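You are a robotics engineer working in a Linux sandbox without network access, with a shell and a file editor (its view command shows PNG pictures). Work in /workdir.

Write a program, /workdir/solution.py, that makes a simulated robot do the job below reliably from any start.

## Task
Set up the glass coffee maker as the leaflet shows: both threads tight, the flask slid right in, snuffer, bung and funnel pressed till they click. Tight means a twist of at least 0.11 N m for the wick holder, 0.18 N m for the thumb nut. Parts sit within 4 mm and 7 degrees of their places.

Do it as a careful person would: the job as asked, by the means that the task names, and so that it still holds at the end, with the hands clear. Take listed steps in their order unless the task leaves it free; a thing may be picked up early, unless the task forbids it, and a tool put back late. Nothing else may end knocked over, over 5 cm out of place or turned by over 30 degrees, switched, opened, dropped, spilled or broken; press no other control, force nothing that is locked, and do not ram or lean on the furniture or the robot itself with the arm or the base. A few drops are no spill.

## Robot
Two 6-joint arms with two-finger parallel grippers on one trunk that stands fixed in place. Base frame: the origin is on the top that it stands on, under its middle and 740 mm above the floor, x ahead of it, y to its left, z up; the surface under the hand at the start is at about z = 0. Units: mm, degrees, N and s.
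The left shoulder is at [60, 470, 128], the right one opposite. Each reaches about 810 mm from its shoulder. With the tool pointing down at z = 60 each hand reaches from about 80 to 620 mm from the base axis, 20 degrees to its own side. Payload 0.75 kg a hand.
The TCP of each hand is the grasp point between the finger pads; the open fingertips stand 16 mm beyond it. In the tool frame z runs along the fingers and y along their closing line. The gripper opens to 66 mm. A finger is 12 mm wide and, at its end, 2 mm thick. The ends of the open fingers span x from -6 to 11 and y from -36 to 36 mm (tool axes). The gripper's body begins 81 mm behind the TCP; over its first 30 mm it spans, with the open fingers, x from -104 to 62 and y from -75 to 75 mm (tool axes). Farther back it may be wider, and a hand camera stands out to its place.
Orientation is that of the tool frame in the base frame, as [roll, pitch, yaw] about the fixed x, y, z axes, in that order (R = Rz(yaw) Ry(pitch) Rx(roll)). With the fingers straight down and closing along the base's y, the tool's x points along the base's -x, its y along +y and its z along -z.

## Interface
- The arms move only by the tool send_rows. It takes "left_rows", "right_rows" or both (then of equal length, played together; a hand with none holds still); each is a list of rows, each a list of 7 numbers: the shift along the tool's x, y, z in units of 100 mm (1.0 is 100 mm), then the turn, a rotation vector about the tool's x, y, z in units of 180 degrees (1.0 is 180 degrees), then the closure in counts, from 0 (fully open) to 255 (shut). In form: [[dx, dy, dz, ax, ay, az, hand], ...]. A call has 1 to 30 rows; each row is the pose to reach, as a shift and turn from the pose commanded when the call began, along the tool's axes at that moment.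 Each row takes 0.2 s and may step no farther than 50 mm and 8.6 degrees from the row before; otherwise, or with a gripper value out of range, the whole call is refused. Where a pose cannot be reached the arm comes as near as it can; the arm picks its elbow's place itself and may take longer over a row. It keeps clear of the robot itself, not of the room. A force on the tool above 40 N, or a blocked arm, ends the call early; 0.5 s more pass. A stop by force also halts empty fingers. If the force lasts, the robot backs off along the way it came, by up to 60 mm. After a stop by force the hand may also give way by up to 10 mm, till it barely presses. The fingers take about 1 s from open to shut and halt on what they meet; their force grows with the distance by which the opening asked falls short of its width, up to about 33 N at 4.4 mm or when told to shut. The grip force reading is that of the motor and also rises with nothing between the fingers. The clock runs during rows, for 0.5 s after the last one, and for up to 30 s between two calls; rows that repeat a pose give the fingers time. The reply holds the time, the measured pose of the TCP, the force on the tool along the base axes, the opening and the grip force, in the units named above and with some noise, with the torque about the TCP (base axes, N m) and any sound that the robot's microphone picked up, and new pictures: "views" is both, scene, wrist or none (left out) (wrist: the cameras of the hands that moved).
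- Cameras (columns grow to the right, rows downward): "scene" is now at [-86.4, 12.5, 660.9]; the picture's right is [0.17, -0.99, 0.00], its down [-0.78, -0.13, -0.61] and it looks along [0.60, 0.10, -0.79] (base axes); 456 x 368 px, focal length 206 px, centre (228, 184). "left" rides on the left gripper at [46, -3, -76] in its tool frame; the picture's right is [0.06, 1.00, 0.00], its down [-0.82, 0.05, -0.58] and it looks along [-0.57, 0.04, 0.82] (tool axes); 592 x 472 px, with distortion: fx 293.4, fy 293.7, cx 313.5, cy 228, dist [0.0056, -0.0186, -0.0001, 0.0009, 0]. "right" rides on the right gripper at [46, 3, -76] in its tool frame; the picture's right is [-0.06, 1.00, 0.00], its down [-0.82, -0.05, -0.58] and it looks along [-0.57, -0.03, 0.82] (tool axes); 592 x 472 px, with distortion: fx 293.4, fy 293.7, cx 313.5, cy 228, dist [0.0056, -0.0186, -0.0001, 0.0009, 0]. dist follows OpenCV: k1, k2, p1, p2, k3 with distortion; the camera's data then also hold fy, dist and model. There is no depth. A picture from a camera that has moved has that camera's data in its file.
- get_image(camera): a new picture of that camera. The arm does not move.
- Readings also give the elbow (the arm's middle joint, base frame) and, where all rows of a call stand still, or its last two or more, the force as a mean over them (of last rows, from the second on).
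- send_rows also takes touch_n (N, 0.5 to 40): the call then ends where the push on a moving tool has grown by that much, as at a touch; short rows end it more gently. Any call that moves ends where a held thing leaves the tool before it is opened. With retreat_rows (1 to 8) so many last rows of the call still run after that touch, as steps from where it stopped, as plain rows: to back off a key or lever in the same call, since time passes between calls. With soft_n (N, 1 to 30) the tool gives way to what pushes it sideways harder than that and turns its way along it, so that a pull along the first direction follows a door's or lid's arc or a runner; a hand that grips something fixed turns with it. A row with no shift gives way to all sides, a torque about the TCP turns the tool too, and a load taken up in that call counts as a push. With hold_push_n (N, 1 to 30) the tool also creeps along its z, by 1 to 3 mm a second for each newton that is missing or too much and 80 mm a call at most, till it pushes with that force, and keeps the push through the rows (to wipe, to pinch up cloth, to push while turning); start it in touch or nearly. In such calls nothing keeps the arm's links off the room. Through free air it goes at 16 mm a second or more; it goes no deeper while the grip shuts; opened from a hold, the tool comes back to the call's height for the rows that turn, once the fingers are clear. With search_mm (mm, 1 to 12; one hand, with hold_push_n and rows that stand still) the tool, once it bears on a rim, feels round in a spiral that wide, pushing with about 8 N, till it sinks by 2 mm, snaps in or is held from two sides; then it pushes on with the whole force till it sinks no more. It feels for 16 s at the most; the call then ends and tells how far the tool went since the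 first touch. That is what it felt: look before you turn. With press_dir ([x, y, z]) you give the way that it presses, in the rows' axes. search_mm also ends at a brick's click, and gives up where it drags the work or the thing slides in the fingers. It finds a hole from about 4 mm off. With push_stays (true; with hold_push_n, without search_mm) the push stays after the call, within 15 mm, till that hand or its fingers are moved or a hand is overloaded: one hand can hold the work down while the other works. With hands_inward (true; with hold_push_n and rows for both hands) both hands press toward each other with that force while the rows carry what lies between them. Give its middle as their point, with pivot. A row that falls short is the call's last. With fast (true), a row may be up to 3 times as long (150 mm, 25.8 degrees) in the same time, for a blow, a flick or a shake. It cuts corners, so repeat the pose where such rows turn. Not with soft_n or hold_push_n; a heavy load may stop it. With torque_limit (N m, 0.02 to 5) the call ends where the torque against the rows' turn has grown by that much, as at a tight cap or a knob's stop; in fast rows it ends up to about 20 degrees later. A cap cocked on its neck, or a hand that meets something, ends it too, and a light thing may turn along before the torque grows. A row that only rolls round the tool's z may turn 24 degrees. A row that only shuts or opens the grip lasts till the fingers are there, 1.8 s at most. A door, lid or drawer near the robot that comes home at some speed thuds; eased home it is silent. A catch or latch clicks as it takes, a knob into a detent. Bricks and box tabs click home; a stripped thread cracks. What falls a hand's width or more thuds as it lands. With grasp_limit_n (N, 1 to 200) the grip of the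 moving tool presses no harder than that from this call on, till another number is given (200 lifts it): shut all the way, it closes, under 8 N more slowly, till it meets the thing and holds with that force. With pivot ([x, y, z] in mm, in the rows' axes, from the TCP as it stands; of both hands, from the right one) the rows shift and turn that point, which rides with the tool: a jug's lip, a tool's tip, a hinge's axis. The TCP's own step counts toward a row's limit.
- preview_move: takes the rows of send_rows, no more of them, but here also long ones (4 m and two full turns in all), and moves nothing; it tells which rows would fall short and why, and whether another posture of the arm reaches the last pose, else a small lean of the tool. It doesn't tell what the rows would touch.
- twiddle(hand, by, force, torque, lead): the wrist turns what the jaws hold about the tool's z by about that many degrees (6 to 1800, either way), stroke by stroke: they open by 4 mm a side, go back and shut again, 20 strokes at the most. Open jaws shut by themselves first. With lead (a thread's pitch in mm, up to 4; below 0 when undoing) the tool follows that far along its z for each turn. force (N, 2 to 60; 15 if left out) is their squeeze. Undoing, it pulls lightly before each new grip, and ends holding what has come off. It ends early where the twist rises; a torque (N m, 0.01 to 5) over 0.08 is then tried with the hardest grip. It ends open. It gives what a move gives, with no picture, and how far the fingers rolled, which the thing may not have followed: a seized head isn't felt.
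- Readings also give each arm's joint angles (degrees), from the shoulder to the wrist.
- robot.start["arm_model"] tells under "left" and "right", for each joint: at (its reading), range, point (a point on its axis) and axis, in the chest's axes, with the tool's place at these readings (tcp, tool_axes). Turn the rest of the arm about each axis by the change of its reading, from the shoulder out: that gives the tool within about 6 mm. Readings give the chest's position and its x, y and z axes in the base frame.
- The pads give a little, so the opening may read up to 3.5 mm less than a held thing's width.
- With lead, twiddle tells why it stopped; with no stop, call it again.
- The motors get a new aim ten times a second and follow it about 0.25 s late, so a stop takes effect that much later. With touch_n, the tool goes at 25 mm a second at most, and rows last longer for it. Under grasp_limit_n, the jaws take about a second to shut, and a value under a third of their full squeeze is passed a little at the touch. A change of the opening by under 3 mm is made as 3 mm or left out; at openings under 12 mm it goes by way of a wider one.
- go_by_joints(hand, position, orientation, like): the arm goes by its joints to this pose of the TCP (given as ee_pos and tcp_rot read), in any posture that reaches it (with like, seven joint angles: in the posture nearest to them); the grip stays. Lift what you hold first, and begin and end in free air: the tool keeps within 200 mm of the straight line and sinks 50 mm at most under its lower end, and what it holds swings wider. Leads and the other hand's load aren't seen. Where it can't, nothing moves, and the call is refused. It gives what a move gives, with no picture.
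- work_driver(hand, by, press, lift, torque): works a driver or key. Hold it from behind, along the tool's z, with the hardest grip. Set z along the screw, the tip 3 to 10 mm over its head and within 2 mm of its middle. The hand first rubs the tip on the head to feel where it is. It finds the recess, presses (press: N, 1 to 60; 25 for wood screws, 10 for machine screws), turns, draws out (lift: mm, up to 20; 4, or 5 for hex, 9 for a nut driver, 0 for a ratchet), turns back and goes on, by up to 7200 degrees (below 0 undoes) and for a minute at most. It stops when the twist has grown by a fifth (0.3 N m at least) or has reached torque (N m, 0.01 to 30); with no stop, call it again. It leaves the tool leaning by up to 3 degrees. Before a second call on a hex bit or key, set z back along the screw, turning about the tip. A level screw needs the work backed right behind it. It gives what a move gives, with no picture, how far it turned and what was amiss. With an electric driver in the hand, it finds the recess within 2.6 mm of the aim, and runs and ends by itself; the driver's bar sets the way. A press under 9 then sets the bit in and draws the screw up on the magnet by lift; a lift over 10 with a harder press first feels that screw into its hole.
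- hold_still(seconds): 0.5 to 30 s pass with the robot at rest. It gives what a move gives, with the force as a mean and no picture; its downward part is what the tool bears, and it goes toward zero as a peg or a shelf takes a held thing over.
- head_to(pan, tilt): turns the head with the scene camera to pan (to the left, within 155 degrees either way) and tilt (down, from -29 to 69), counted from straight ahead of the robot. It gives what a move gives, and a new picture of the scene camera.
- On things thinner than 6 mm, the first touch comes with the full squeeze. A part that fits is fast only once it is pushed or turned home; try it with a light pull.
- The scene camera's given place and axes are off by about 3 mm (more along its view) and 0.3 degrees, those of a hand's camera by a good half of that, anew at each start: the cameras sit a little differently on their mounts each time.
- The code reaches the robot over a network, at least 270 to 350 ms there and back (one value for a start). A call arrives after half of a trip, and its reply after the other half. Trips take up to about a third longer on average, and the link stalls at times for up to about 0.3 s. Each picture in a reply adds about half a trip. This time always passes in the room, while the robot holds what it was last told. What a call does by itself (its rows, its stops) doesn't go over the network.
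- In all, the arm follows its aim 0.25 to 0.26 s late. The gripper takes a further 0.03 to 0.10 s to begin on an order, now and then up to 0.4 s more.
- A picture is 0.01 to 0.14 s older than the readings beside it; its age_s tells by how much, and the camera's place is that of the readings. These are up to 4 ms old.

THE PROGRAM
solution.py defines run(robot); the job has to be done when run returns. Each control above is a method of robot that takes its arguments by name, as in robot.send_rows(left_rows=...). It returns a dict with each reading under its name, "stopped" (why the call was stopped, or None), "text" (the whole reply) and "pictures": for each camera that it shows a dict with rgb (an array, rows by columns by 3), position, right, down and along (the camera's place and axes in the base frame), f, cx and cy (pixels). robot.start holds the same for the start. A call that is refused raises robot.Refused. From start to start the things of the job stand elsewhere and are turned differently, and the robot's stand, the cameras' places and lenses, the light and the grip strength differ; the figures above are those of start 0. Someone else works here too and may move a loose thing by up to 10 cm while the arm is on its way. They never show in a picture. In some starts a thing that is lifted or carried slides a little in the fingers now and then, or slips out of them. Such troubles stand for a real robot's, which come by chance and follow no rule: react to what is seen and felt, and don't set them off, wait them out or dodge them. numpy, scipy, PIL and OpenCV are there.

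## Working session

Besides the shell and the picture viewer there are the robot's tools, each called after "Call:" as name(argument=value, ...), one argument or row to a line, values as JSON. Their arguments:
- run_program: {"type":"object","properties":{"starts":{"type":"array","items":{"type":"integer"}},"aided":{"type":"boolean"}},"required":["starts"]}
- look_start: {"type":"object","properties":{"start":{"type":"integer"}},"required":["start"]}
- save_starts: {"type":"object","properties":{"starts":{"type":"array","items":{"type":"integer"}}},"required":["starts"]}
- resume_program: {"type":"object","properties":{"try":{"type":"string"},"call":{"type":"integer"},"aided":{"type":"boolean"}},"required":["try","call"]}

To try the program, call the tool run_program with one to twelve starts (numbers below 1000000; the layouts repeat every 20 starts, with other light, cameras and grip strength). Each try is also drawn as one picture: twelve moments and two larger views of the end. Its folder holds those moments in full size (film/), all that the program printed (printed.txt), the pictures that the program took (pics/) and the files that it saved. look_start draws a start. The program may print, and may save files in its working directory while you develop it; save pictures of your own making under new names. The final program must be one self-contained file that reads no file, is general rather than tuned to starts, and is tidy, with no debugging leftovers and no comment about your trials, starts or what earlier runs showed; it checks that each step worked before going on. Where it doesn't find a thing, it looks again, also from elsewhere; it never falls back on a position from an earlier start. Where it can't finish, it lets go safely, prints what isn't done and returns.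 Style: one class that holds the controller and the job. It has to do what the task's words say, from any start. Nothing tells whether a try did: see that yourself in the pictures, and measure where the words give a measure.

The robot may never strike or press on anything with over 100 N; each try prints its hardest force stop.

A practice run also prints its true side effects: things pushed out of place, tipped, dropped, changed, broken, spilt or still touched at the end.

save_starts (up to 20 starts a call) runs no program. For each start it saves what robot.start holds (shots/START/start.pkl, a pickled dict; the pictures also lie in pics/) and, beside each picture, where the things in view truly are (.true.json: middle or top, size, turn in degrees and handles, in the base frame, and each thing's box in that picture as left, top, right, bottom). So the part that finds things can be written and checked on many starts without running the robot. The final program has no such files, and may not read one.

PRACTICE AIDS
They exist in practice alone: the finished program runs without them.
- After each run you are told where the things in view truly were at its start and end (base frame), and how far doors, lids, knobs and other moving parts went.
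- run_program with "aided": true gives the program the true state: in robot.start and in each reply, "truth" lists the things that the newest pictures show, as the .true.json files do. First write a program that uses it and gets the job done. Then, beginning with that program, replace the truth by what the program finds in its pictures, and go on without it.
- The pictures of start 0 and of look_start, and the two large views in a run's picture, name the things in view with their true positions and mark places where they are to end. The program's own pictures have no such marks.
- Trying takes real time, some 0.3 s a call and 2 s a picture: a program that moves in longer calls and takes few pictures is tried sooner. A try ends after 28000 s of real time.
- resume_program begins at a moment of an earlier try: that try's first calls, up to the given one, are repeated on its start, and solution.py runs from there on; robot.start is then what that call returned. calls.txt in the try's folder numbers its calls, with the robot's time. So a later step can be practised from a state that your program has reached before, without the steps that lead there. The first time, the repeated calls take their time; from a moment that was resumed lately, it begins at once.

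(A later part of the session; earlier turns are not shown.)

```bash
cd /workdir && cat dev/vis0.py dev/cal0.py dev/cal1.py dev/ov.py dev/show.py; cat dev/e1.py dev/e2.py dev/e3.py dev/e4.py dev/e5.py
```

```text
import sys; sys.path.insert(0,'dev')
from mot0 import *
def arc(cx,cy,r,a0,a1,n):
    a=np.radians(np.linspace(a0,a1,n)); return list(zip(cx+r*np.cos(a),cy+r*np.sin(a)))
def box(x0,x1,y0,y1,z0,z1): return ('prism',[(x0,y0),(x1,y0),(x1,y1),(x0,y1)],z0,z1)
def mirror(h): return h+[(x,-y) for x,y in h[::-1]]
P0=dict(sh=12,rr=27.5,rz=6,D=74,pr=6,cr=11,cz0=175,cz1=178,sq=4.5,sqz=195,tr=2.5,lw0=23,lw1=15,fr=10,fz=22,
 bz1=21,bz2=27,bn=10.5,bi=7.5, wz=14,wr=5,wz2=21,wk=3.4, sz=16, nz=11,nr=9,nz2=21.5, uz=14,ur=15,uh=8.5,
 fc=38,fn=19,cr_=26,c0=112,c1=125,ci=19, l0=6,l1=9,l2=14,ls=4,k0=25,kr=9,lp=30,
 h0=-58,hw=13,h1=-32,hx=-45,hs=5,aw=8,bt=8,fi=20,fx=29,
 fb=221,f0=146,f1=172,nk=13,tb=6.5,k1=117,kw=6.5,d0=66,d1=75,dr=11,rs=2.5,
 b1=12,px0=-52,px1=-8,py0=-26,py1=24,p0=118,p1=130,q0=40,q1=52,w1=34,kx0=28,kx1=68,ky0=-20,ky1=20,kz=66)
def shapes(p):
    g=type('g',(),p); D=g.D
    a=np.degrees(np.arcsin(g.lw0/62)); top=np.degrees(np.arccos(g.fn/40)); b=np.degrees(np.arcsin(g.aw/28))
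    return {
 'coffee maker stand':[('prism',mirror(arc(0,0,62,2,180-a,40)+[(-88,g.lw1),(-92,g.lw1-5)]),0,g.sh),
    ('pit',(0,0),[(0,g.rz),(g.rr,g.rz),(g.rr,g.sh),(0,g.sh)]),
    ('lathe',(-D,0),[(0,g.sh),(g.fr,g.sh),(g.pr,g.fz),(g.pr,g.cz0),(g.cr,g.cz0),(g.cr,g.cz1),(0,g.cz1)]),
    box(-D-g.sq,-D+g.sq,-g.sq,g.sq,g.cz1,g.sqz),('lathe',(-D,0),[(0,g.sqz),(g.tr,g.sqz),(g.tr,207),(0,207)])],
 'spirit burner':[('lathe',(0,0),[(0,0),(26,0),(26,g.bz1),(g.bn,g.bz2),(g.bn,36),(g.bi,36),(g.bi,g.bz2),(0,g.bz2)])],
 'wick holder':[('lathe',(0,0),[(0,0),(15.3,0),(15.3,g.wz),(g.wr,g.wz),(g.wr,g.wz2),(g.wk,g.wz2+1.5),(g.wk,27),(0,27)])],
 'snuffer cap':[('lathe',(0,0),[(0,0),(9,0),(9,g.sz),(5,17.4),(0,18)])],
 'thumb nut':[('lathe',(0,0),[(0,0),(g.nr,0),(g.nr,g.nz),(13.8,g.nz),(13.8,g.nz2),(0,23)])],
 'rubber bung':[('lathe',(0,0),[(6.5,0),(g.ur,0),(g.ur,g.uz),(21,g.uz),(21,24),(g.uh,24),(6.5,22)])],
 'coffee flask':[('glass',(0,0),[(0,0)]+arc(0,g.fc,40,-70,top,14)+[(g.fn,g.c0),(0,g.c0)]),('lathe',(0,0),[(g.ci,g.c0),(g.cr_,g.c0),(g.cr_,g.c1),(g.ci,g.c1)])],
 'funnel lid':[('lathe',(0,0),[(0,0),(g.lp,0),(g.lp,g.l0),(37,g.l0),(37,g.l1),(g.ls,g.l2),(g.ls,g.k0)]+arc(g.kr-3,g.k0+3,3,-90,0,5)+arc(g.kr-4,30,4,0,90,6)+[(0,34)])],
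 'flask bracket':[('prism',mirror([(g.h1,g.hw-3),(g.h1-3,g.hw),(g.h0+3,g.hw),(g.h0,g.hw-3)]),0,20),
    ('hole',[(g.hx-g.hs,-g.hs),(g.hx+g.hs,-g.hs),(g.hx+g.hs,g.hs),(g.hx-g.hs,g.hs)],0,20),
    ('prism',mirror(arc(g.fx,0,g.fi,175,90,10)+[(50,g.fi),(58,g.fi+4),(58,28)]+arc(g.fx,0,28,90,180-b,10)+[(g.h1,g.aw)]),0,g.bt)],
 'glass funnel':[('glass',(0,0),[(0,18),(g.tb,18),(g.tb,130),(g.nk,130),(g.nk,g.f0)]+[(g.nk+(35-g.nk)*np.cos(t),g.f1+(g.f1-g.f0)*np.sin(t)) for t in np.radians(np.linspace(-75,0,7))]+[(35,235),(0,235)]),
    ('glass',(0,0),[(34.9,g.fb),(35,g.fb),(35,g.fb+.1),(34.9,g.fb+.1)])],
 'filter rod':[('lathe',(0,0),[(0,16),(g.rs,16),(g.rs,g.d0),(17,g.d0),(17,g.d0+2),(g.dr,g.d1),(g.rs,g.d1),(g.rs,g.k1),(g.kw,g.k1+2),(g.kw,133),(0,133)])],
 'funnel holder':[box(-75,75,-40,40,0,g.b1),box(g.px0,g.px1,g.py0,g.py1,g.p0,g.p1),box(g.px0,g.px1,g.py0,g.py1,g.q0,g.q1),box(g.px0,g.px1,g.py1,g.w1,g.b1,g.p1),box(g.kx0,g.kx1,g.ky0,g.ky1,g.b1,g.kz)],
    }
def unit(v): return v/np.maximum(np.linalg.norm(v,axis=-1,keepdims=True),1e-9)
def creases(poly,lim=28):
    d=np.roll(poly,-1,0)-poly; a=np.degrees(np.arctan2(d[:,1],d[:,0])); return np.abs(wrap(a-np.roll(a,1)))>lim
def edges(shape,eye,ref=None,step=2.0):
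    """points and interpretation plane normals; counts come from ref"""
    Ps=[];Ms=[]
    def line(a,b,ra,rb):
        n=max(1,int(np.linalg.norm(np.array(rb)-ra)/step)); t=(np.arange(n)+.5)[:,None]/n; a=np.array(a,float);b=np.array(b,float)
        P=a+t*(b-a); Ps.append(P); Ms.append(unit(np.cross(b-a,P-eye)))
    for s,r in zip(shape,ref or shape):
        if s[0] in('prism','hole'):
            poly=np.array(s[1],float); rp=np.array(r[1],float); cr=creases(rp); d=np.roll(rp,-1,0)-rp
            front=d[:,1]*(eye[0]-rp[:,0])-d[:,0]*(eye[1]-rp[:,1])>0
            for k in range(len(poly)):
                k2=(k+1)%len(poly)
                for z,rz in zip(s[2:],r[2:]): line([*poly[k],z],[*poly[k2],z],[*rp[k],rz],[*rp[k2],rz])
                if cr[k] or (ref is None and front[k]!=front[k-1]): line([*poly[k],s[2]],[*poly[k],s[3]],[*rp[k],r[2]],[*rp[k],r[3]])
        else:
            pr=np.array(s[2],float); rp=np.array(r[2],float); cr=creases(rp); c=np.array([*s[1],0.]); e=eye-c; rho=np.hypot(*e[:2]); ph=np.arctan2(e[1],e[0])
            for k in range(len(pr)):
                (r0,z0),(r1,z1)=pr[k],pr[(k+1)%len(pr)]
                if cr[k] and rp[k,0]>1:
                    n=max(8,int(2*np.pi*rp[k,0]/step)); a=np.arange(n)*2*np.pi/n
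                    P=np.c_[r0*np.cos(a),r0*np.sin(a),np.full(n,z0)]; Ps.append(P+c); Ms.append(unit(np.cross(np.c_[-np.sin(a),np.cos(a),0*a],P-e)))
                dd=rp[(k+1)%len(pr)]-rp[k]
                if abs(dd[1])>0.3 and rp[k,0]>0.5:
                    n=max(1,int(np.hypot(*dd)/step)); t=(np.arange(n)+.5)/n; rr=r0+t*(r1-r0); zz=z0+t*(z1-z0); nr,nz=unit(np.array([z1-z0,r0-r1]))
                    cs=(rr-nz/nr*(e[2]-zz))/rho; ok=np.abs(cs)<1
                    for sg in(-1,1):
                        a=ph+sg*np.arccos(np.clip(cs,-1,1)); P=np.c_[rr*np.cos(a),rr*np.sin(a),zz]+c; P[~ok]=np.nan
                        Ps.append(P); Ms.append(np.c_[nr*np.cos(a),nr*np.sin(a),np.full(n,nz)])
    return np.vstack(Ps),np.vstack(Ms)
def raster(poly):
    poly=np.array(poly,float); lo=poly.min(0)-2; m=np.zeros((np.ceil((poly.max(0)+2-lo)*4).astype(int))[::-1],np.uint8)
    cv2.fillPoly(m,[np.round((poly-lo)*4).astype(np.int32)],1)
    d=(cv2.distanceTransform(m,cv2.DIST_L2,3)-cv2.distanceTransform(1-m,cv2.DIST_L2,3))/4
    return lo,d
def rasters(shape):
    return [raster(s[1]) if s[0] in('prism','hole') else raster([(-1 if r==0 else r,z) for r,z in s[2]]) for s in shape]
def depth_in(shape,ras,P):
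    out=np.full(P.shape[:-1],-2.0)
    for s,(lo,d) in zip(shape,ras):
        if s[0]=='glass': continue
        if s[0] in('prism','hole'): u,v=P[...,0],P[...,1]
        else: u,v=np.hypot(P[...,0]-s[1][0],P[...,1]-s[1][1]),P[...,2]
        x=d[np.clip(((v-lo[1])*4+.5).astype(int),0,d.shape[0]-1),np.clip(((u-lo[0])*4+.5).astype(int),0,d.shape[1]-1)]
        if s[0]=='prism': x=np.minimum(x,np.minimum(P[...,2]-s[2],s[3]-P[...,2]))
        out=np.minimum(out,-x) if s[0] in('pit','hole') else np.maximum(out,x)
    return out
def cam_of(p):
    return np.array(p['position'],float),np.array([p['right'],p['down'],p['along']],float).T
def project(p,X):
    z=np.maximum(X[...,2],1e-3); x,y=X[...,0]/z,X[...,1]/z
    if 'dist' in p:
        k1,k2,p1,p2,k3=p['dist']; r2=np.minimum(x*x+y*y,2.2); k=1+r2*(k1+r2*(k2+r2*k3))
        x,y=x*k+2*p1*x*y+p2*(r2+2*x*x),y*k+p1*(r2+2*y*y)+2*p2*x*y
    return np.stack([p['f']*x+p['cx'],p.get('fy',p['f'])*y+p['cy']],-1)
def finger_mask(p):
    g=p['rgb'].max(2); m=(cv2.GaussianBlur(g,(0,0),2)<0).astype(np.uint8)
    for poly in ([(225,160),(225,200),(130,472),(0,472),(0,220)],[(402,150),(402,185),(480,472),(592,472),(592,190)]):
        cv2.fillPoly(m,[np.array(poly,np.int32)+np.array([p['cx']-313.5,p['cy']-228]).astype(np.int32)],1)
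    return cv2.dilate(m,np.ones((15,15),np.uint8))
STEPS=np.r_[1.5,2.5,np.arange(4,30,2),np.arange(30,330,4)]
def visible(S,RS,poses,P,eye):
    d=eye-P; L=np.linalg.norm(d,axis=1); d=d/L[:,None]; ok=np.isfinite(L)&(P[:,2]>-.5); P=np.nan_to_num(P); d=np.nan_to_num(d)
    Q=P[:,None]+d[:,None]*np.minimum(STEPS,np.nan_to_num(L)[:,None])[...,None]
    for n,(c,R) in poses.items():
        near=(np.hypot(Q[...,0]-c[0],Q[...,1]-c[1])<(100 if n in('coffee maker stand','funnel holder','flask bracket') else 42))
        if near.any():
            hit=np.zeros(near.shape,bool); hit[near]=depth_in(S[n],RS[n],(Q[near]-c)@R)>0.3; ok&=~hit.any(1)
    return ok
def logim(p): return cv2.GaussianBlur(np.log(p['rgb'].astype(np.float32)+25),(0,0),0.8)
def tensor(L):
    gx=cv2.Sobel(L,cv2.CV_32F,1,0)/8; gy=cv2.Sobel(L,cv2.CV_32F,0,1)/8
    a=(gx*gx-gy*gy).sum(2); b=2*(gx*gy).sum(2); m=np.hypot(a,b); k=1/(m+0.02**2)
    return a*k,b*k
def find_edges(L,uv,n,reach):
    t=np.arange(-reach-1,reach+1.01,0.5); tang=n[:,::-1]*[-1,1]; prof=0
    for s in(-1,0,1):
        q=(uv[:,None]+s*tang[:,None]+t[None,:,None]*n[:,None]).astype(np.float32); prof=prof+cv2.remap(L,q[...,0],q[...,1],cv2.INTER_CUBIC,borderMode=cv2.BORDER_REPLICATE)/3
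    g=np.linalg.norm(prof[:,2:]-prof[:,:-2],axis=2); t=t[1:-1]
    peak=(g[:,1:-1]>=g[:,2:])&(g[:,1:-1]>g[:,:-2]); sc=peak*g[:,1:-1]/(g[:,1:-1]+0.05)*np.exp(-.5*(t[1:-1]/(reach*.7))**2)
    k=sc.argmax(1)+1; i=np.arange(len(k)); a,b,c=g[i,k-1],g[i,k],g[i,k+1]
    return t[k]+.25*np.clip((a-c)/np.minimum(a-2*b+c,-1e-9),-2,2),np.where(sc.max(1)>0,b,0)
import sys; sys.path.insert(0,'dev')
from vis0 import *; from show import mosaic
np.set_printoptions(precision=2,suppress=True,linewidth=200)
def poses_of(truth,p):
    out={}
    for t in truth:
        if t['name']=='leaflet': continue
        R=turn(2,t['yaw']); c=np.array([*t['centre'][:2],0.])
        if t['name']=='coffee maker stand': c=c+15*R[:,0]
        out[t['name']]=(c,R)
    return out
def load(run):
    V=[]
    for i,r in enumerate(pickle.load(open(f'runs/{run}/log.pkl','rb'))):
        for h,p in r.get('pictures',{}).items():
            if h=='scene' : continue
            q=np.array(r[h+'_joint angles'])[[0,1,3,4,5,6]]*([-1,1,1,-1,1,-1] if h=='left' else 1)
            V.append(dict(run=run,i=i,h=h,p=p,q=q,truth=r['truth'],tool=(np.array(r[h+'_ee_pos']),Rotation.from_euler('xyz',r[h+'_tcp_rot'],degrees=True).as_matrix()),tag=r.get('tag'),mask=finger_mask(p),L=logim(p)))
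    return V
def samples(v,S,RS,cam,names=None,ref=None):
    poses=poses_of(v['truth'],None); out=[]
    for n,(c,R) in poses.items():
        if names and n not in names: continue
        dist=np.linalg.norm(c-cam[0]); step=max(1.,dist/293*3)
        if ((c+[0,0,50]-cam[0])@cam[1])[2]<0 or dist>520: continue
        eye=(cam[0]-c)@R; P,M=edges(S[n],eye,S[n],step); P=P@R.T+c; M=M@R.T
        X=(P-cam[0])@cam[1]; uv=np.nan_to_num(project(v['p'],X),nan=-9)
        ok=(X[:,2]>20)&(uv>4).all(1)&(uv<[587,467]).all(1); ok[ok]=v['mask'][uv[ok,1].astype(int),uv[ok,0].astype(int)]==0
        if ok.sum()<5: continue
        ok[ok]=visible(S,RS,poses,P[ok],cam[0])
        if ok.sum()>4: out.append(dict(n=n,P=P[ok],M=M[ok],ok=ok,eye=eye,step=step,pose=(c,R)))
    return out
def draw(v,S,RS,cam,k=1,crop=None):
    im=cv2.resize(v['p']['rgb'][:,:,::-1],None,fx=k,fy=k,interpolation=cv2.INTER_CUBIC)
    for s in samples(v,S,RS,cam):
        for u in project(v['p'],(s['P']-cam[0])@cam[1]): cv2.circle(im,tuple(np.round(((u+.5)*k-.5)).astype(int)),0 if k<3 else 1,(0,255,0),-1)
    im=np.ascontiguousarray(im[::-1,::-1]); cv2.putText(im,f"{v['i']}",(10,40),0,1,(0,255,255),2); return im
def moved(cam,d): return cam[0]+cam[1]@d[:3],cam[1]@Rotation.from_rotvec(np.radians(d[3:])).as_matrix()
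def coarse(v,S,RS,cam,rad=36):
    ss=samples(v,S,RS,cam,[n for n in S if n not in('funnel holder','glass funnel')])
    if not ss: return cam,0
    A,B=[cv2.GaussianBlur(a*(1-v['mask']),(0,0),1.5) for a in tensor(v['L'])]; P=np.vstack([s['P'] for s in ss]); M=np.vstack([s['M'] for s in ss]); best=(-9,)
    g=np.arange(-rad,rad+1,2); sh=np.stack(np.meshgrid(g,g),-1).reshape(-1,2)
    for roll in np.arange(-4,4.1,2) if rad>20 else (0,):
        c2=moved(cam,np.array([0,0,0,0,0,roll])); uv=project(v['p'],(P-c2[0])@c2[1]); n=unit((M@c2[1])[:,:2])
        q=np.round(uv).astype(int)[:,None]+sh; x=np.clip(q[...,0],0,591); y=np.clip(q[...,1],0,471)
        sc=(A[y,x]*(n[:,:1]**2-n[:,1:]**2)+B[y,x]*2*n[:,:1]*n[:,1:]).mean(0); k=sc.argmax()
        if sc[k]>best[0]: best=(sc[k],c2,sh[k])
    return moved(best[1],np.degrees(np.array([0,0,0,best[2][1],-best[2][0],0])/v['p']['f'])),best[0]
def lin(v,ss,cam,reach):
    P=np.vstack([s['P'] for s in ss]); M=np.vstack([s['M'] for s in ss]); X=(P-cam[0])@cam[1]; uv=project(v['p'],X); n=unit((M@cam[1])[:,:2])
    r,g=find_edges(v['L'],uv,n,reach); G=v['p']['f']/X[:,2:]*np.c_[n,-(n*X[:,:2]).sum(1)/X[:,2]]
    J=np.c_[-G,np.radians(np.cross(G,X))]; w=(g/(g+.03))**2/(1+(r/(reach*.3))**2)**2
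    return J,r,w,G
def fit(v,S,RS,cam0,cam,sig=(8,3),reaches=(8,8,6,5,4,3,3,2,2),names=None):
    W=np.diag(1/np.repeat(sig,3)**2.)
    for reach in reaches:
        ss=samples(v,S,RS,cam,names)
        if not ss: return cam,0,W
        J,r,w,G=lin(v,ss,cam,reach); e=np.r_[(cam[0]-cam0[0])@cam[1],np.degrees(Rotation.from_matrix(cam0[1].T@cam[1]).as_rotvec())]
        H=J.T@(J*w[:,None])/(reach/2)**2; d=np.linalg.solve(H+W,J.T@(w*r)/(reach/2)**2-W@e); cam=moved(cam,d)
    return cam,w.mean(),H
def err(v,cam):
    c0=cam_of(v['p']); p,R=v['tool']; dR=cam[1]@c0[1].T; tp=cam[0]+dR@(p-c0[0])
    return np.r_[tp-p,np.degrees(Rotation.from_matrix(dR).as_rotvec())]
if __name__=='__main__':
    V=load('006_start1'); S=shapes(P0); RS={n:rasters(s) for n,s in S.items()}; ims=[]
    for v in V:
        if v['tag']: continue
        c0=cam_of(v['p']); c,sc=coarse(v,S,RS,c0); c,w,H=fit(v,S,RS,c0,c,names=[n for n in S if n not in('funnel holder','glass funnel')]); v['cam']=c; e=err(v,c); R=v['tool'][1]
        print(v['i'],v['h'][0],v['q'].round(0),'%.2f %.2f'%(sc,w),e.round(1),'tool',np.r_[e[:3]@R,e[3:]@R].round(1)); ims.append(draw(v,S,RS,c,2)[::1,::1])
    mosaic([ims[k] for k in (3,5,25,27)],2)
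from cal0 import *
import os
SHO={'left':np.array([60.,470,128]),'right':np.array([60.,-470,128])}
def chain(h,q):
    R0=turn(2,q[0]); R1=R0@turn(1,q[1]); e=SHO[h]+R1@UPPER_ARM; R2=R1@turn(1,q[2]); w=e+R2[:,2]*FOREARM
    R3=R2@turn(2,q[3]); R=R3@turn(1,q[4])@turn(2,q[5]); p=w+R[:,2]*HAND_LENGTH
    return p,R,np.array([SHO[h],SHO[h],e,w,w,w]),np.array([R0[:,2],R0[:,1],R0[:,1],R2[:,2],R3[:,1],R[:,2]])
def torque(h,q):
    p,R,P,A=chain(h,q); ms=[(0.8,P[1]+.7*(P[2]-P[1]),1),(0.75,P[2]+.55*(P[3]-P[2]),2),(0.95,p+R@[-6,0,-110],5)]
    return np.array([sum(m*9.81e-3*A[j]@np.cross(c-P[j],-UP) for m,c,k in ms if k>=j) for j in range(6)])
NP=30
def model(v,x):
    h,q=v['h'],v['q']; t=v.setdefault('tau',torque(h,q))
    d=x[:6]+x[6:12]*t+x[12:18]*np.tanh(t/0.05)
    p0,R0,_,_=chain(h,q); p1,R1,_,_=chain(h,q+d); c=cam_of(v['p'])
    dR=R1@R0.T; c=(p1+dR@(c[0]-p0),dR@c[1]); c=moved(c,x[18:24])
    B=Rotation.from_rotvec(np.radians(x[27:30])).as_matrix()
    return SHO[h]+B@(c[0]-SHO[h])+x[24:27],B@c[1]
def diff(a,b): return np.r_[(b[0]-a[0])@a[1],np.degrees(Rotation.from_matrix(a[1].T@b[1]).as_rotvec())]
SIG=np.r_[[3]*6,[.01,.5,1,2,2,.01],[.01,.01,.01,1,1,.01],[1.5]*3,[.2]*3,[3]*3,[.5]*3]
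def fit_model(V,x,jit,SIG=SIG):
    for it in range(6):
        A=np.diag(1/SIG**2); b=-x/SIG**2
        for v in V:
            c=model(v,x); r=diff(c,v['cam']); J=np.array([diff(c,model(v,x+e*.01))/.01 for e in np.eye(NP)]).T
            W=np.linalg.inv(np.linalg.inv(v['H']+np.eye(6)*1e-4)+np.diag(np.repeat(jit,3)**2)); m=r@W@r; w=1/(1+m/12); v['m']=m; v['res']=r
            A+=w*J.T@W@J; b+=w*J.T@W@r
        x=x+np.linalg.solve(A,b)
    return x,np.sqrt(np.diag(np.linalg.inv(A)))
def fit_shapes(V,P,names,reach):
    S=shapes(P); RS={n:rasters(s) for n,s in S.items()}; K=list(P); SS=[shapes({**P,k:P[k]+.05}) for k in K]
    A=np.eye(len(K))/4.**2; b=np.zeros(len(K))
    for v in V:
        ss=samples(v,S,RS,v['cam'],names)
        if not ss: continue
        J,r,w,G=lin(v,ss,v['cam'],reach); Js=np.zeros((len(r),len(K))); o=0
        for s in ss:
            n=s['n']; m=len(s['P']); P0_=edges(S[n],s['eye'],S[n],s['step'])[0][s['ok']]
            for k in range(len(K)):
                if repr(SS[k][n])!=repr(S[n]):
                    d=np.nan_to_num(edges(SS[k][n],s['eye'],S[n],s['step'])[0][s['ok']]-P0_)/.05; Js[o:o+m,k]=((np.clip(d,-3,3)@s['pose'][1].T@v['cam'][1])*G[o:o+m]).sum(1)
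            o+=m
        w=w/4; Hc=J.T@(J*w[:,None])+np.diag(1/np.repeat((2,.5),3)**2); X=Js.T@(J*w[:,None]); Hi=np.linalg.inv(Hc)
        A+=Js.T@(Js*w[:,None])-X@Hi@X.T; b+=Js.T@(w*r)-X@Hi@(J.T@(w*r))
    d=np.linalg.solve(A,b); return {k:round(P[k]+1.3*x,2) for k,x in zip(K,d)}
if __name__=='__main__':
    V=[v for v in load('006_start1') if v['i'] not in (4,5,6,7,8,13,14,15,19,20,22,23,25,26,39,41,42)]+[v for v in load('005_start1') if v['i']>0 and (v['tag'] and v['i'] not in(14,15,19,20,23,24,25,26))]
    P=dict(P0); S=shapes(P); RS={n:rasters(s) for n,s in S.items()}; names=[n for n in S if n not in('funnel holder','glass funnel')]
    far=[v for v in V if not v['tag']]
    for v in far:
        c0=cam_of(v['p']); c,sc=coarse(v,S,RS,c0); v['cam'],v['w'],v['H']=fit(v,S,RS,c0,c,names=names,reaches=(8,8,5,4,3,3))
    X={h:fit_model([v for v in far if v['h']==h],np.zeros(NP),(2,.5))[0] for h in HANDS}
    for it in range(5):
        for v in V:
            c0=model(v,X[v['h']]); v['cam'],v['w'],v['H']=fit(v,S,RS,c0,c0,(3,.7),names=names,reaches=(10,7,5,4,3,2) if v['tag'] else (5,4,3,2))
        for h in HANDS: X[h],sd=fit_model([v for v in V if v['h']==h],X[h],(1,.2))
        P=fit_shapes(V,P,None,6 if it<3 else 4); S=shapes(P); RS={n:rasters(s) for n,s in S.items()}
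        print(it,np.mean([v['w'] for v in V]).round(3),np.median(np.abs([v['res'] for v in V]),0),flush=True)
    for h in HANDS: print(h); print(X[h].reshape(5,6))
    print(sd.reshape(5,6)); print({k:float(x) for k,x in P.items()})
    pickle.dump((V,X,P),open('dev/cal.pkl','wb'))
from cal1 import *
V,X,P=pickle.load(open('cal.pkl','rb'))
if len(sys.argv)>2: P.update(eval('dict('+sys.argv[2]+')'))
S=shapes(P); RS={n:rasters(s) for n,s in S.items()}
def z(run,i,x,y,s):
    v,=[v for v in V if v['i']==i and v['run'][2]==run]; k=480/(2*s)
    im=cv2.resize((255*(v['p']['rgb'][::-1,::-1,::-1]/255.)**.7).astype(np.uint8)[y-s:y+s,x-s:x+s],None,fx=k,fy=k,interpolation=cv2.INTER_CUBIC)
    for t in samples(v,S,RS,v['cam']):
        for u in project(v['p'],(t['P']-v['cam'][0])@v['cam'][1]): cv2.circle(im,tuple(np.round((np.array([591,471])-u-[x-s,y-s]+.5)*k-.5).astype(int)),1,(0,200,0),-1)
    return im
A={'a':[('6',30,278,275,60),('6',29,250,335,50),('6',34,288,308,55),('6',65,290,325,60),('6',70,300,352,85),('6',74,270,320,120),('6',73,290,300,130),('6',72,290,330,130),('6',67,295,345,125),('6',33,260,370,160),('6',17,290,400,120),('6',9,270,370,120)],
'b':[('5',5,295,380,90),('5',10,330,360,50),('6',75,270,350,120),('6',71,270,360,100),('6',66,270,365,100),('6',11,310,385,150),('5',45,420,330,140),('6',69,270,365,100)]}
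mosaic([z(*a) for a in A[sys.argv[1]]],4)
import sys,pickle,cv2,numpy as np
def mosaic(ims,n,out='pics/a.png'):
    H=max(i.shape[0] for i in ims); W=max(i.shape[1] for i in ims)
    ims=[cv2.copyMakeBorder(np.ascontiguousarray(i),0,H-i.shape[0],0,W-i.shape[1],0) for i in ims]
    ims+=[np.zeros_like(ims[0])]*(-len(ims)%n)
    cv2.imwrite(out,np.vstack([np.hstack(ims[k:k+n]) for k in range(0,len(ims),n)]))
if __name__=='__main__':
    L=pickle.load(open(sys.argv[1]+'/log.pkl','rb')); ims=[]
    for i,r in enumerate(L):
        if r.get('tag') and r['pictures']:
            for c,p in r['pictures'].items():
                im=np.ascontiguousarray(p['rgb'][::-1,::-1,::-1]); cv2.putText(im,f"{i} {r['tag']}",(150,460),0,0.7,(0,255,255),2); ims.append(im[150:,100:460])
    print(len(ims)); mosaic(ims,6)

def run(robot):
    j=Job(robot); h='right'
    try:
        j.travel('left',hand_pose([300,380,300],0,0))
        j.pick(h,BURNER,25,0)
        ring=j.pose(STAND)[:3,3]
        T=j.best(h,ring+[0,0,30],0,[(0,0),(20,0),(50,0)],52,[BURNER])
        j.travel(h,shift(0,0,40)@T,views='both')
        j.glide(h,shift(0,0,14)@T); G=j.servo(h,BURNER,shift(0,0,12)@T,ring[:2]); j.say(h,'low',BURNER,STAND)
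        j.lower(h,shift(0,0,-14)@G,views='wrist'); j.say(h,'down',BURNER,STAND); j.dev(h)
        for F in (5,10,20,30,3):
            j.push(h,[0,0,-F]); j.say(h,'push%d'%F); j.dev(h)
        j.push(h,[0,0,0]); j.grip(h,0,views='wrist'); j.say(h,'open',BURNER,STAND); j.attach(BURNER,None); j.take()
        j.glide(h,shift(0,0,50)@T,views='wrist'); j.say(h,'up',BURNER,STAND)
        j.pick(h,WICK,18,0,50)
        T=j.best(h,ring+[0,0,55],0,[(0,0),(20,0),(50,0)],30,[WICK,BURNER])
        j.travel(h,shift(0,0,40)@T,views='both'); j.glide(h,shift(0,0,12)@T); G=j.servo(h,WICK,shift(0,0,9)@T,j.truth[BURNER]['centre'][:2])
        j.lower(h,shift(0,0,-8)@G,views='wrist'); j.say(h,'down',WICK,BURNER); j.dev(h)
        j.lower(h,shift(0,0,-14)@G,views='wrist'); j.say(h,'down',WICK,BURNER); j.dev(h)
    finally: j.save()

def run(robot):
    j=Job(robot); D=[]
    try:
        j.travel('left',hand_pose([300,380,300],0,0))
        h='right'; j.travel(h,hand_pose([330,-120,150],50,0)); rng=np.random.default_rng(1)
        def go(tag,orders):
            j.send(h,np.array(orders)); D.append((tag,np.array(orders),j.joints[h].copy(),j.reply[h+'_force'],j.reply[h+'_torque'],j.reply['clock']))
        o=j.order[h].copy(); c=o.copy()
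        for k in range(2):
            for s in [1]*9+[-1]*18+[1]*9:
                o=o+s*0.17*np.array([1,1,1,.4,.4,1]); go('ramp',[o,o])
        for k in range(50):
            o=c+rng.uniform(-1,1,6)*[1,1.2,1.2,.6,.6,1]; go('step',[o,o])
        for k in range(3):
            j.call('hold_still',seconds=2); D.append(('wait',o[None],j.joints[h].copy(),j.reply[h+'_force'],j.reply[h+'_torque'],j.reply['clock']))
        for k in range(24):
            o=c+rng.uniform(-1,1,6)*1.0; A=np.linspace(1.9,.7,10)*(-1)**np.arange(10)
            go('dither%d'%(k%2),[o+a*FRICTION for a in np.repeat(A,1+k%2)]+[o,o])
        for k in range(16):
            o=c+rng.uniform(-1,1,6)*.5
            go('uni',[o-1.5,o-2,o-2,o-1.4,o-.9,o-.5,o-.2,o,o])
    finally: pickle.dump(D,open('D.pkl','wb'))

def run(robot):
    j=Job(robot); h='right'; j.load('015_start1'); j.n0=142; c=np.array([218.4,2.4,43.]); t=-10; j.resync(h); j.closure[h]=255
    P=lambda a: hand_pose(c,a,t)@shift(0,0,-8)
    try:
        j.grip(h,int(255*(1-42/66)))
        j.swing(h,c,40,130,t,step=6); j.resync(h); j.settle(h,P(130),-UP,within=.7); j.pic(h); j.grip(h,255,views='wrist'); j.say(h,'shut',WICK); j.push(h,[0,0,-25],np.array([0,0,8.]),n=3)
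        a=130
        for k in range(30):
            j.swing(h,c,a,a-2.5,t,25,views='wrist' if k%2 else 'none'); a-=2.5; r=j.reply
            print('a %.1f d5 %.2f'%(a,j.order[h][5]-j.joints[h][5]),r['right_torque'][2],r['right_force'][2],r['right_finger_gap'],[j.truth[n]['yaw'] for n in(WICK,BURNER,STAND)] if k%2 else '',*j.odd())
        j.say(h,'end',WICK,BURNER)
    finally: j.save()

def run(robot):
    j=Job(robot); h='right'; j.load('018_start1')
    try:
        j.leave(h,BRACKET,36,50,STAND)
        j.pick(h,NUT,18,0,46)
        post=(j.pose(STAND)@POST)[:3,3]; print(post)
        T=j.best(h,post+[0,0,196+18],0,[(0,0),(20,0),(50,0)],28,[NUT,BRACKET,STAND])
        assert j.travel(h,shift(0,0,45)@T,views='both'); j.glide(h,shift(0,0,18)@T); G=j.servo(h,NUT,shift(0,0,15)@T,post[:2]+[.3,0])
        for d in (6,10,14):
            j.lower(h,shift(0,0,-d)@G,views='wrist'); j.say(h,'down',NUT)
        j.push(h,[0,0,-4]); j.roll(h,90,views='wrist'); j.say(h,'roll',NUT,STAND); j.push(h,[0,0,0]); j.dev(h)
        for k in range(3):
            j.call('twiddle',hand=h,by=360,force=15,torque=0.25,lead=1.0); j.pic(h); j.say(h,'twiddle',NUT,STAND,BRACKET); print(j.joints[h])
    finally: j.save()

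def run(robot):
    j=Job(robot); h='right'; D=[]; rng=np.random.default_rng(0); S=j.shoulder[h]; j.walls=[]
    try:
        j.travel('left',hand_pose([300,480,300],0,0)); j.travel(h,hand_pose([330,-330,250],27,0)); j.parent={}
        while len(D)<260:
            kind='base' if len(D)<180 else 'trunk'
            head=rng.uniform(-180,180); tilt=rng.choice([0,0,rng.uniform(-50,70)]); z=rng.choice([20,20,rng.uniform(20,250)])
            if kind=='base': az=rng.uniform(-20,110); c=S*[1,1,0]; r0,r1=330,40
            else: az=rng.uniform(-130,0); c=np.zeros(3); r0,r1=260,0
            u=np.array([np.cos(np.radians(az)),np.sin(np.radians(az)),0])
            A=hand_pose(c+u*r0+z*UP,head,tilt); B=hand_pose(c+u*r1+z*UP,head,tilt)
            q=inverse(S,A)
            if joint_room(q)<5 or j.clearance(h,q[None])[0]<8: continue
            Q=inverse(S,line(A,B,4,3)); ok=np.logical_and.accumulate(joint_room(Q)>-3)
            if j.clearance(h,Q[ok]).min()>12: continue
            B=links(S,Q[ok][-1])[6]
            way=np.linspace(j.order[h],q,9)[1:]
            if j.clearance(h,way).min()<8: continue
            P=np.concatenate([links(S,way)[:,6],B[None]]); st=six_of(inv(links(S,j.order[h])[6])@P)/np.repeat([100,180],3)
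            try: r=robot.preview_move(right_rows=[[*map(float,s),0] for s in st])
            except robot.Refused as e: print(e); continue
            D.append((kind,A,B,r['text']))
            if len(D)<4: print(r['text'])
    finally: pickle.dump(D,open('D.pkl','wb'))
```

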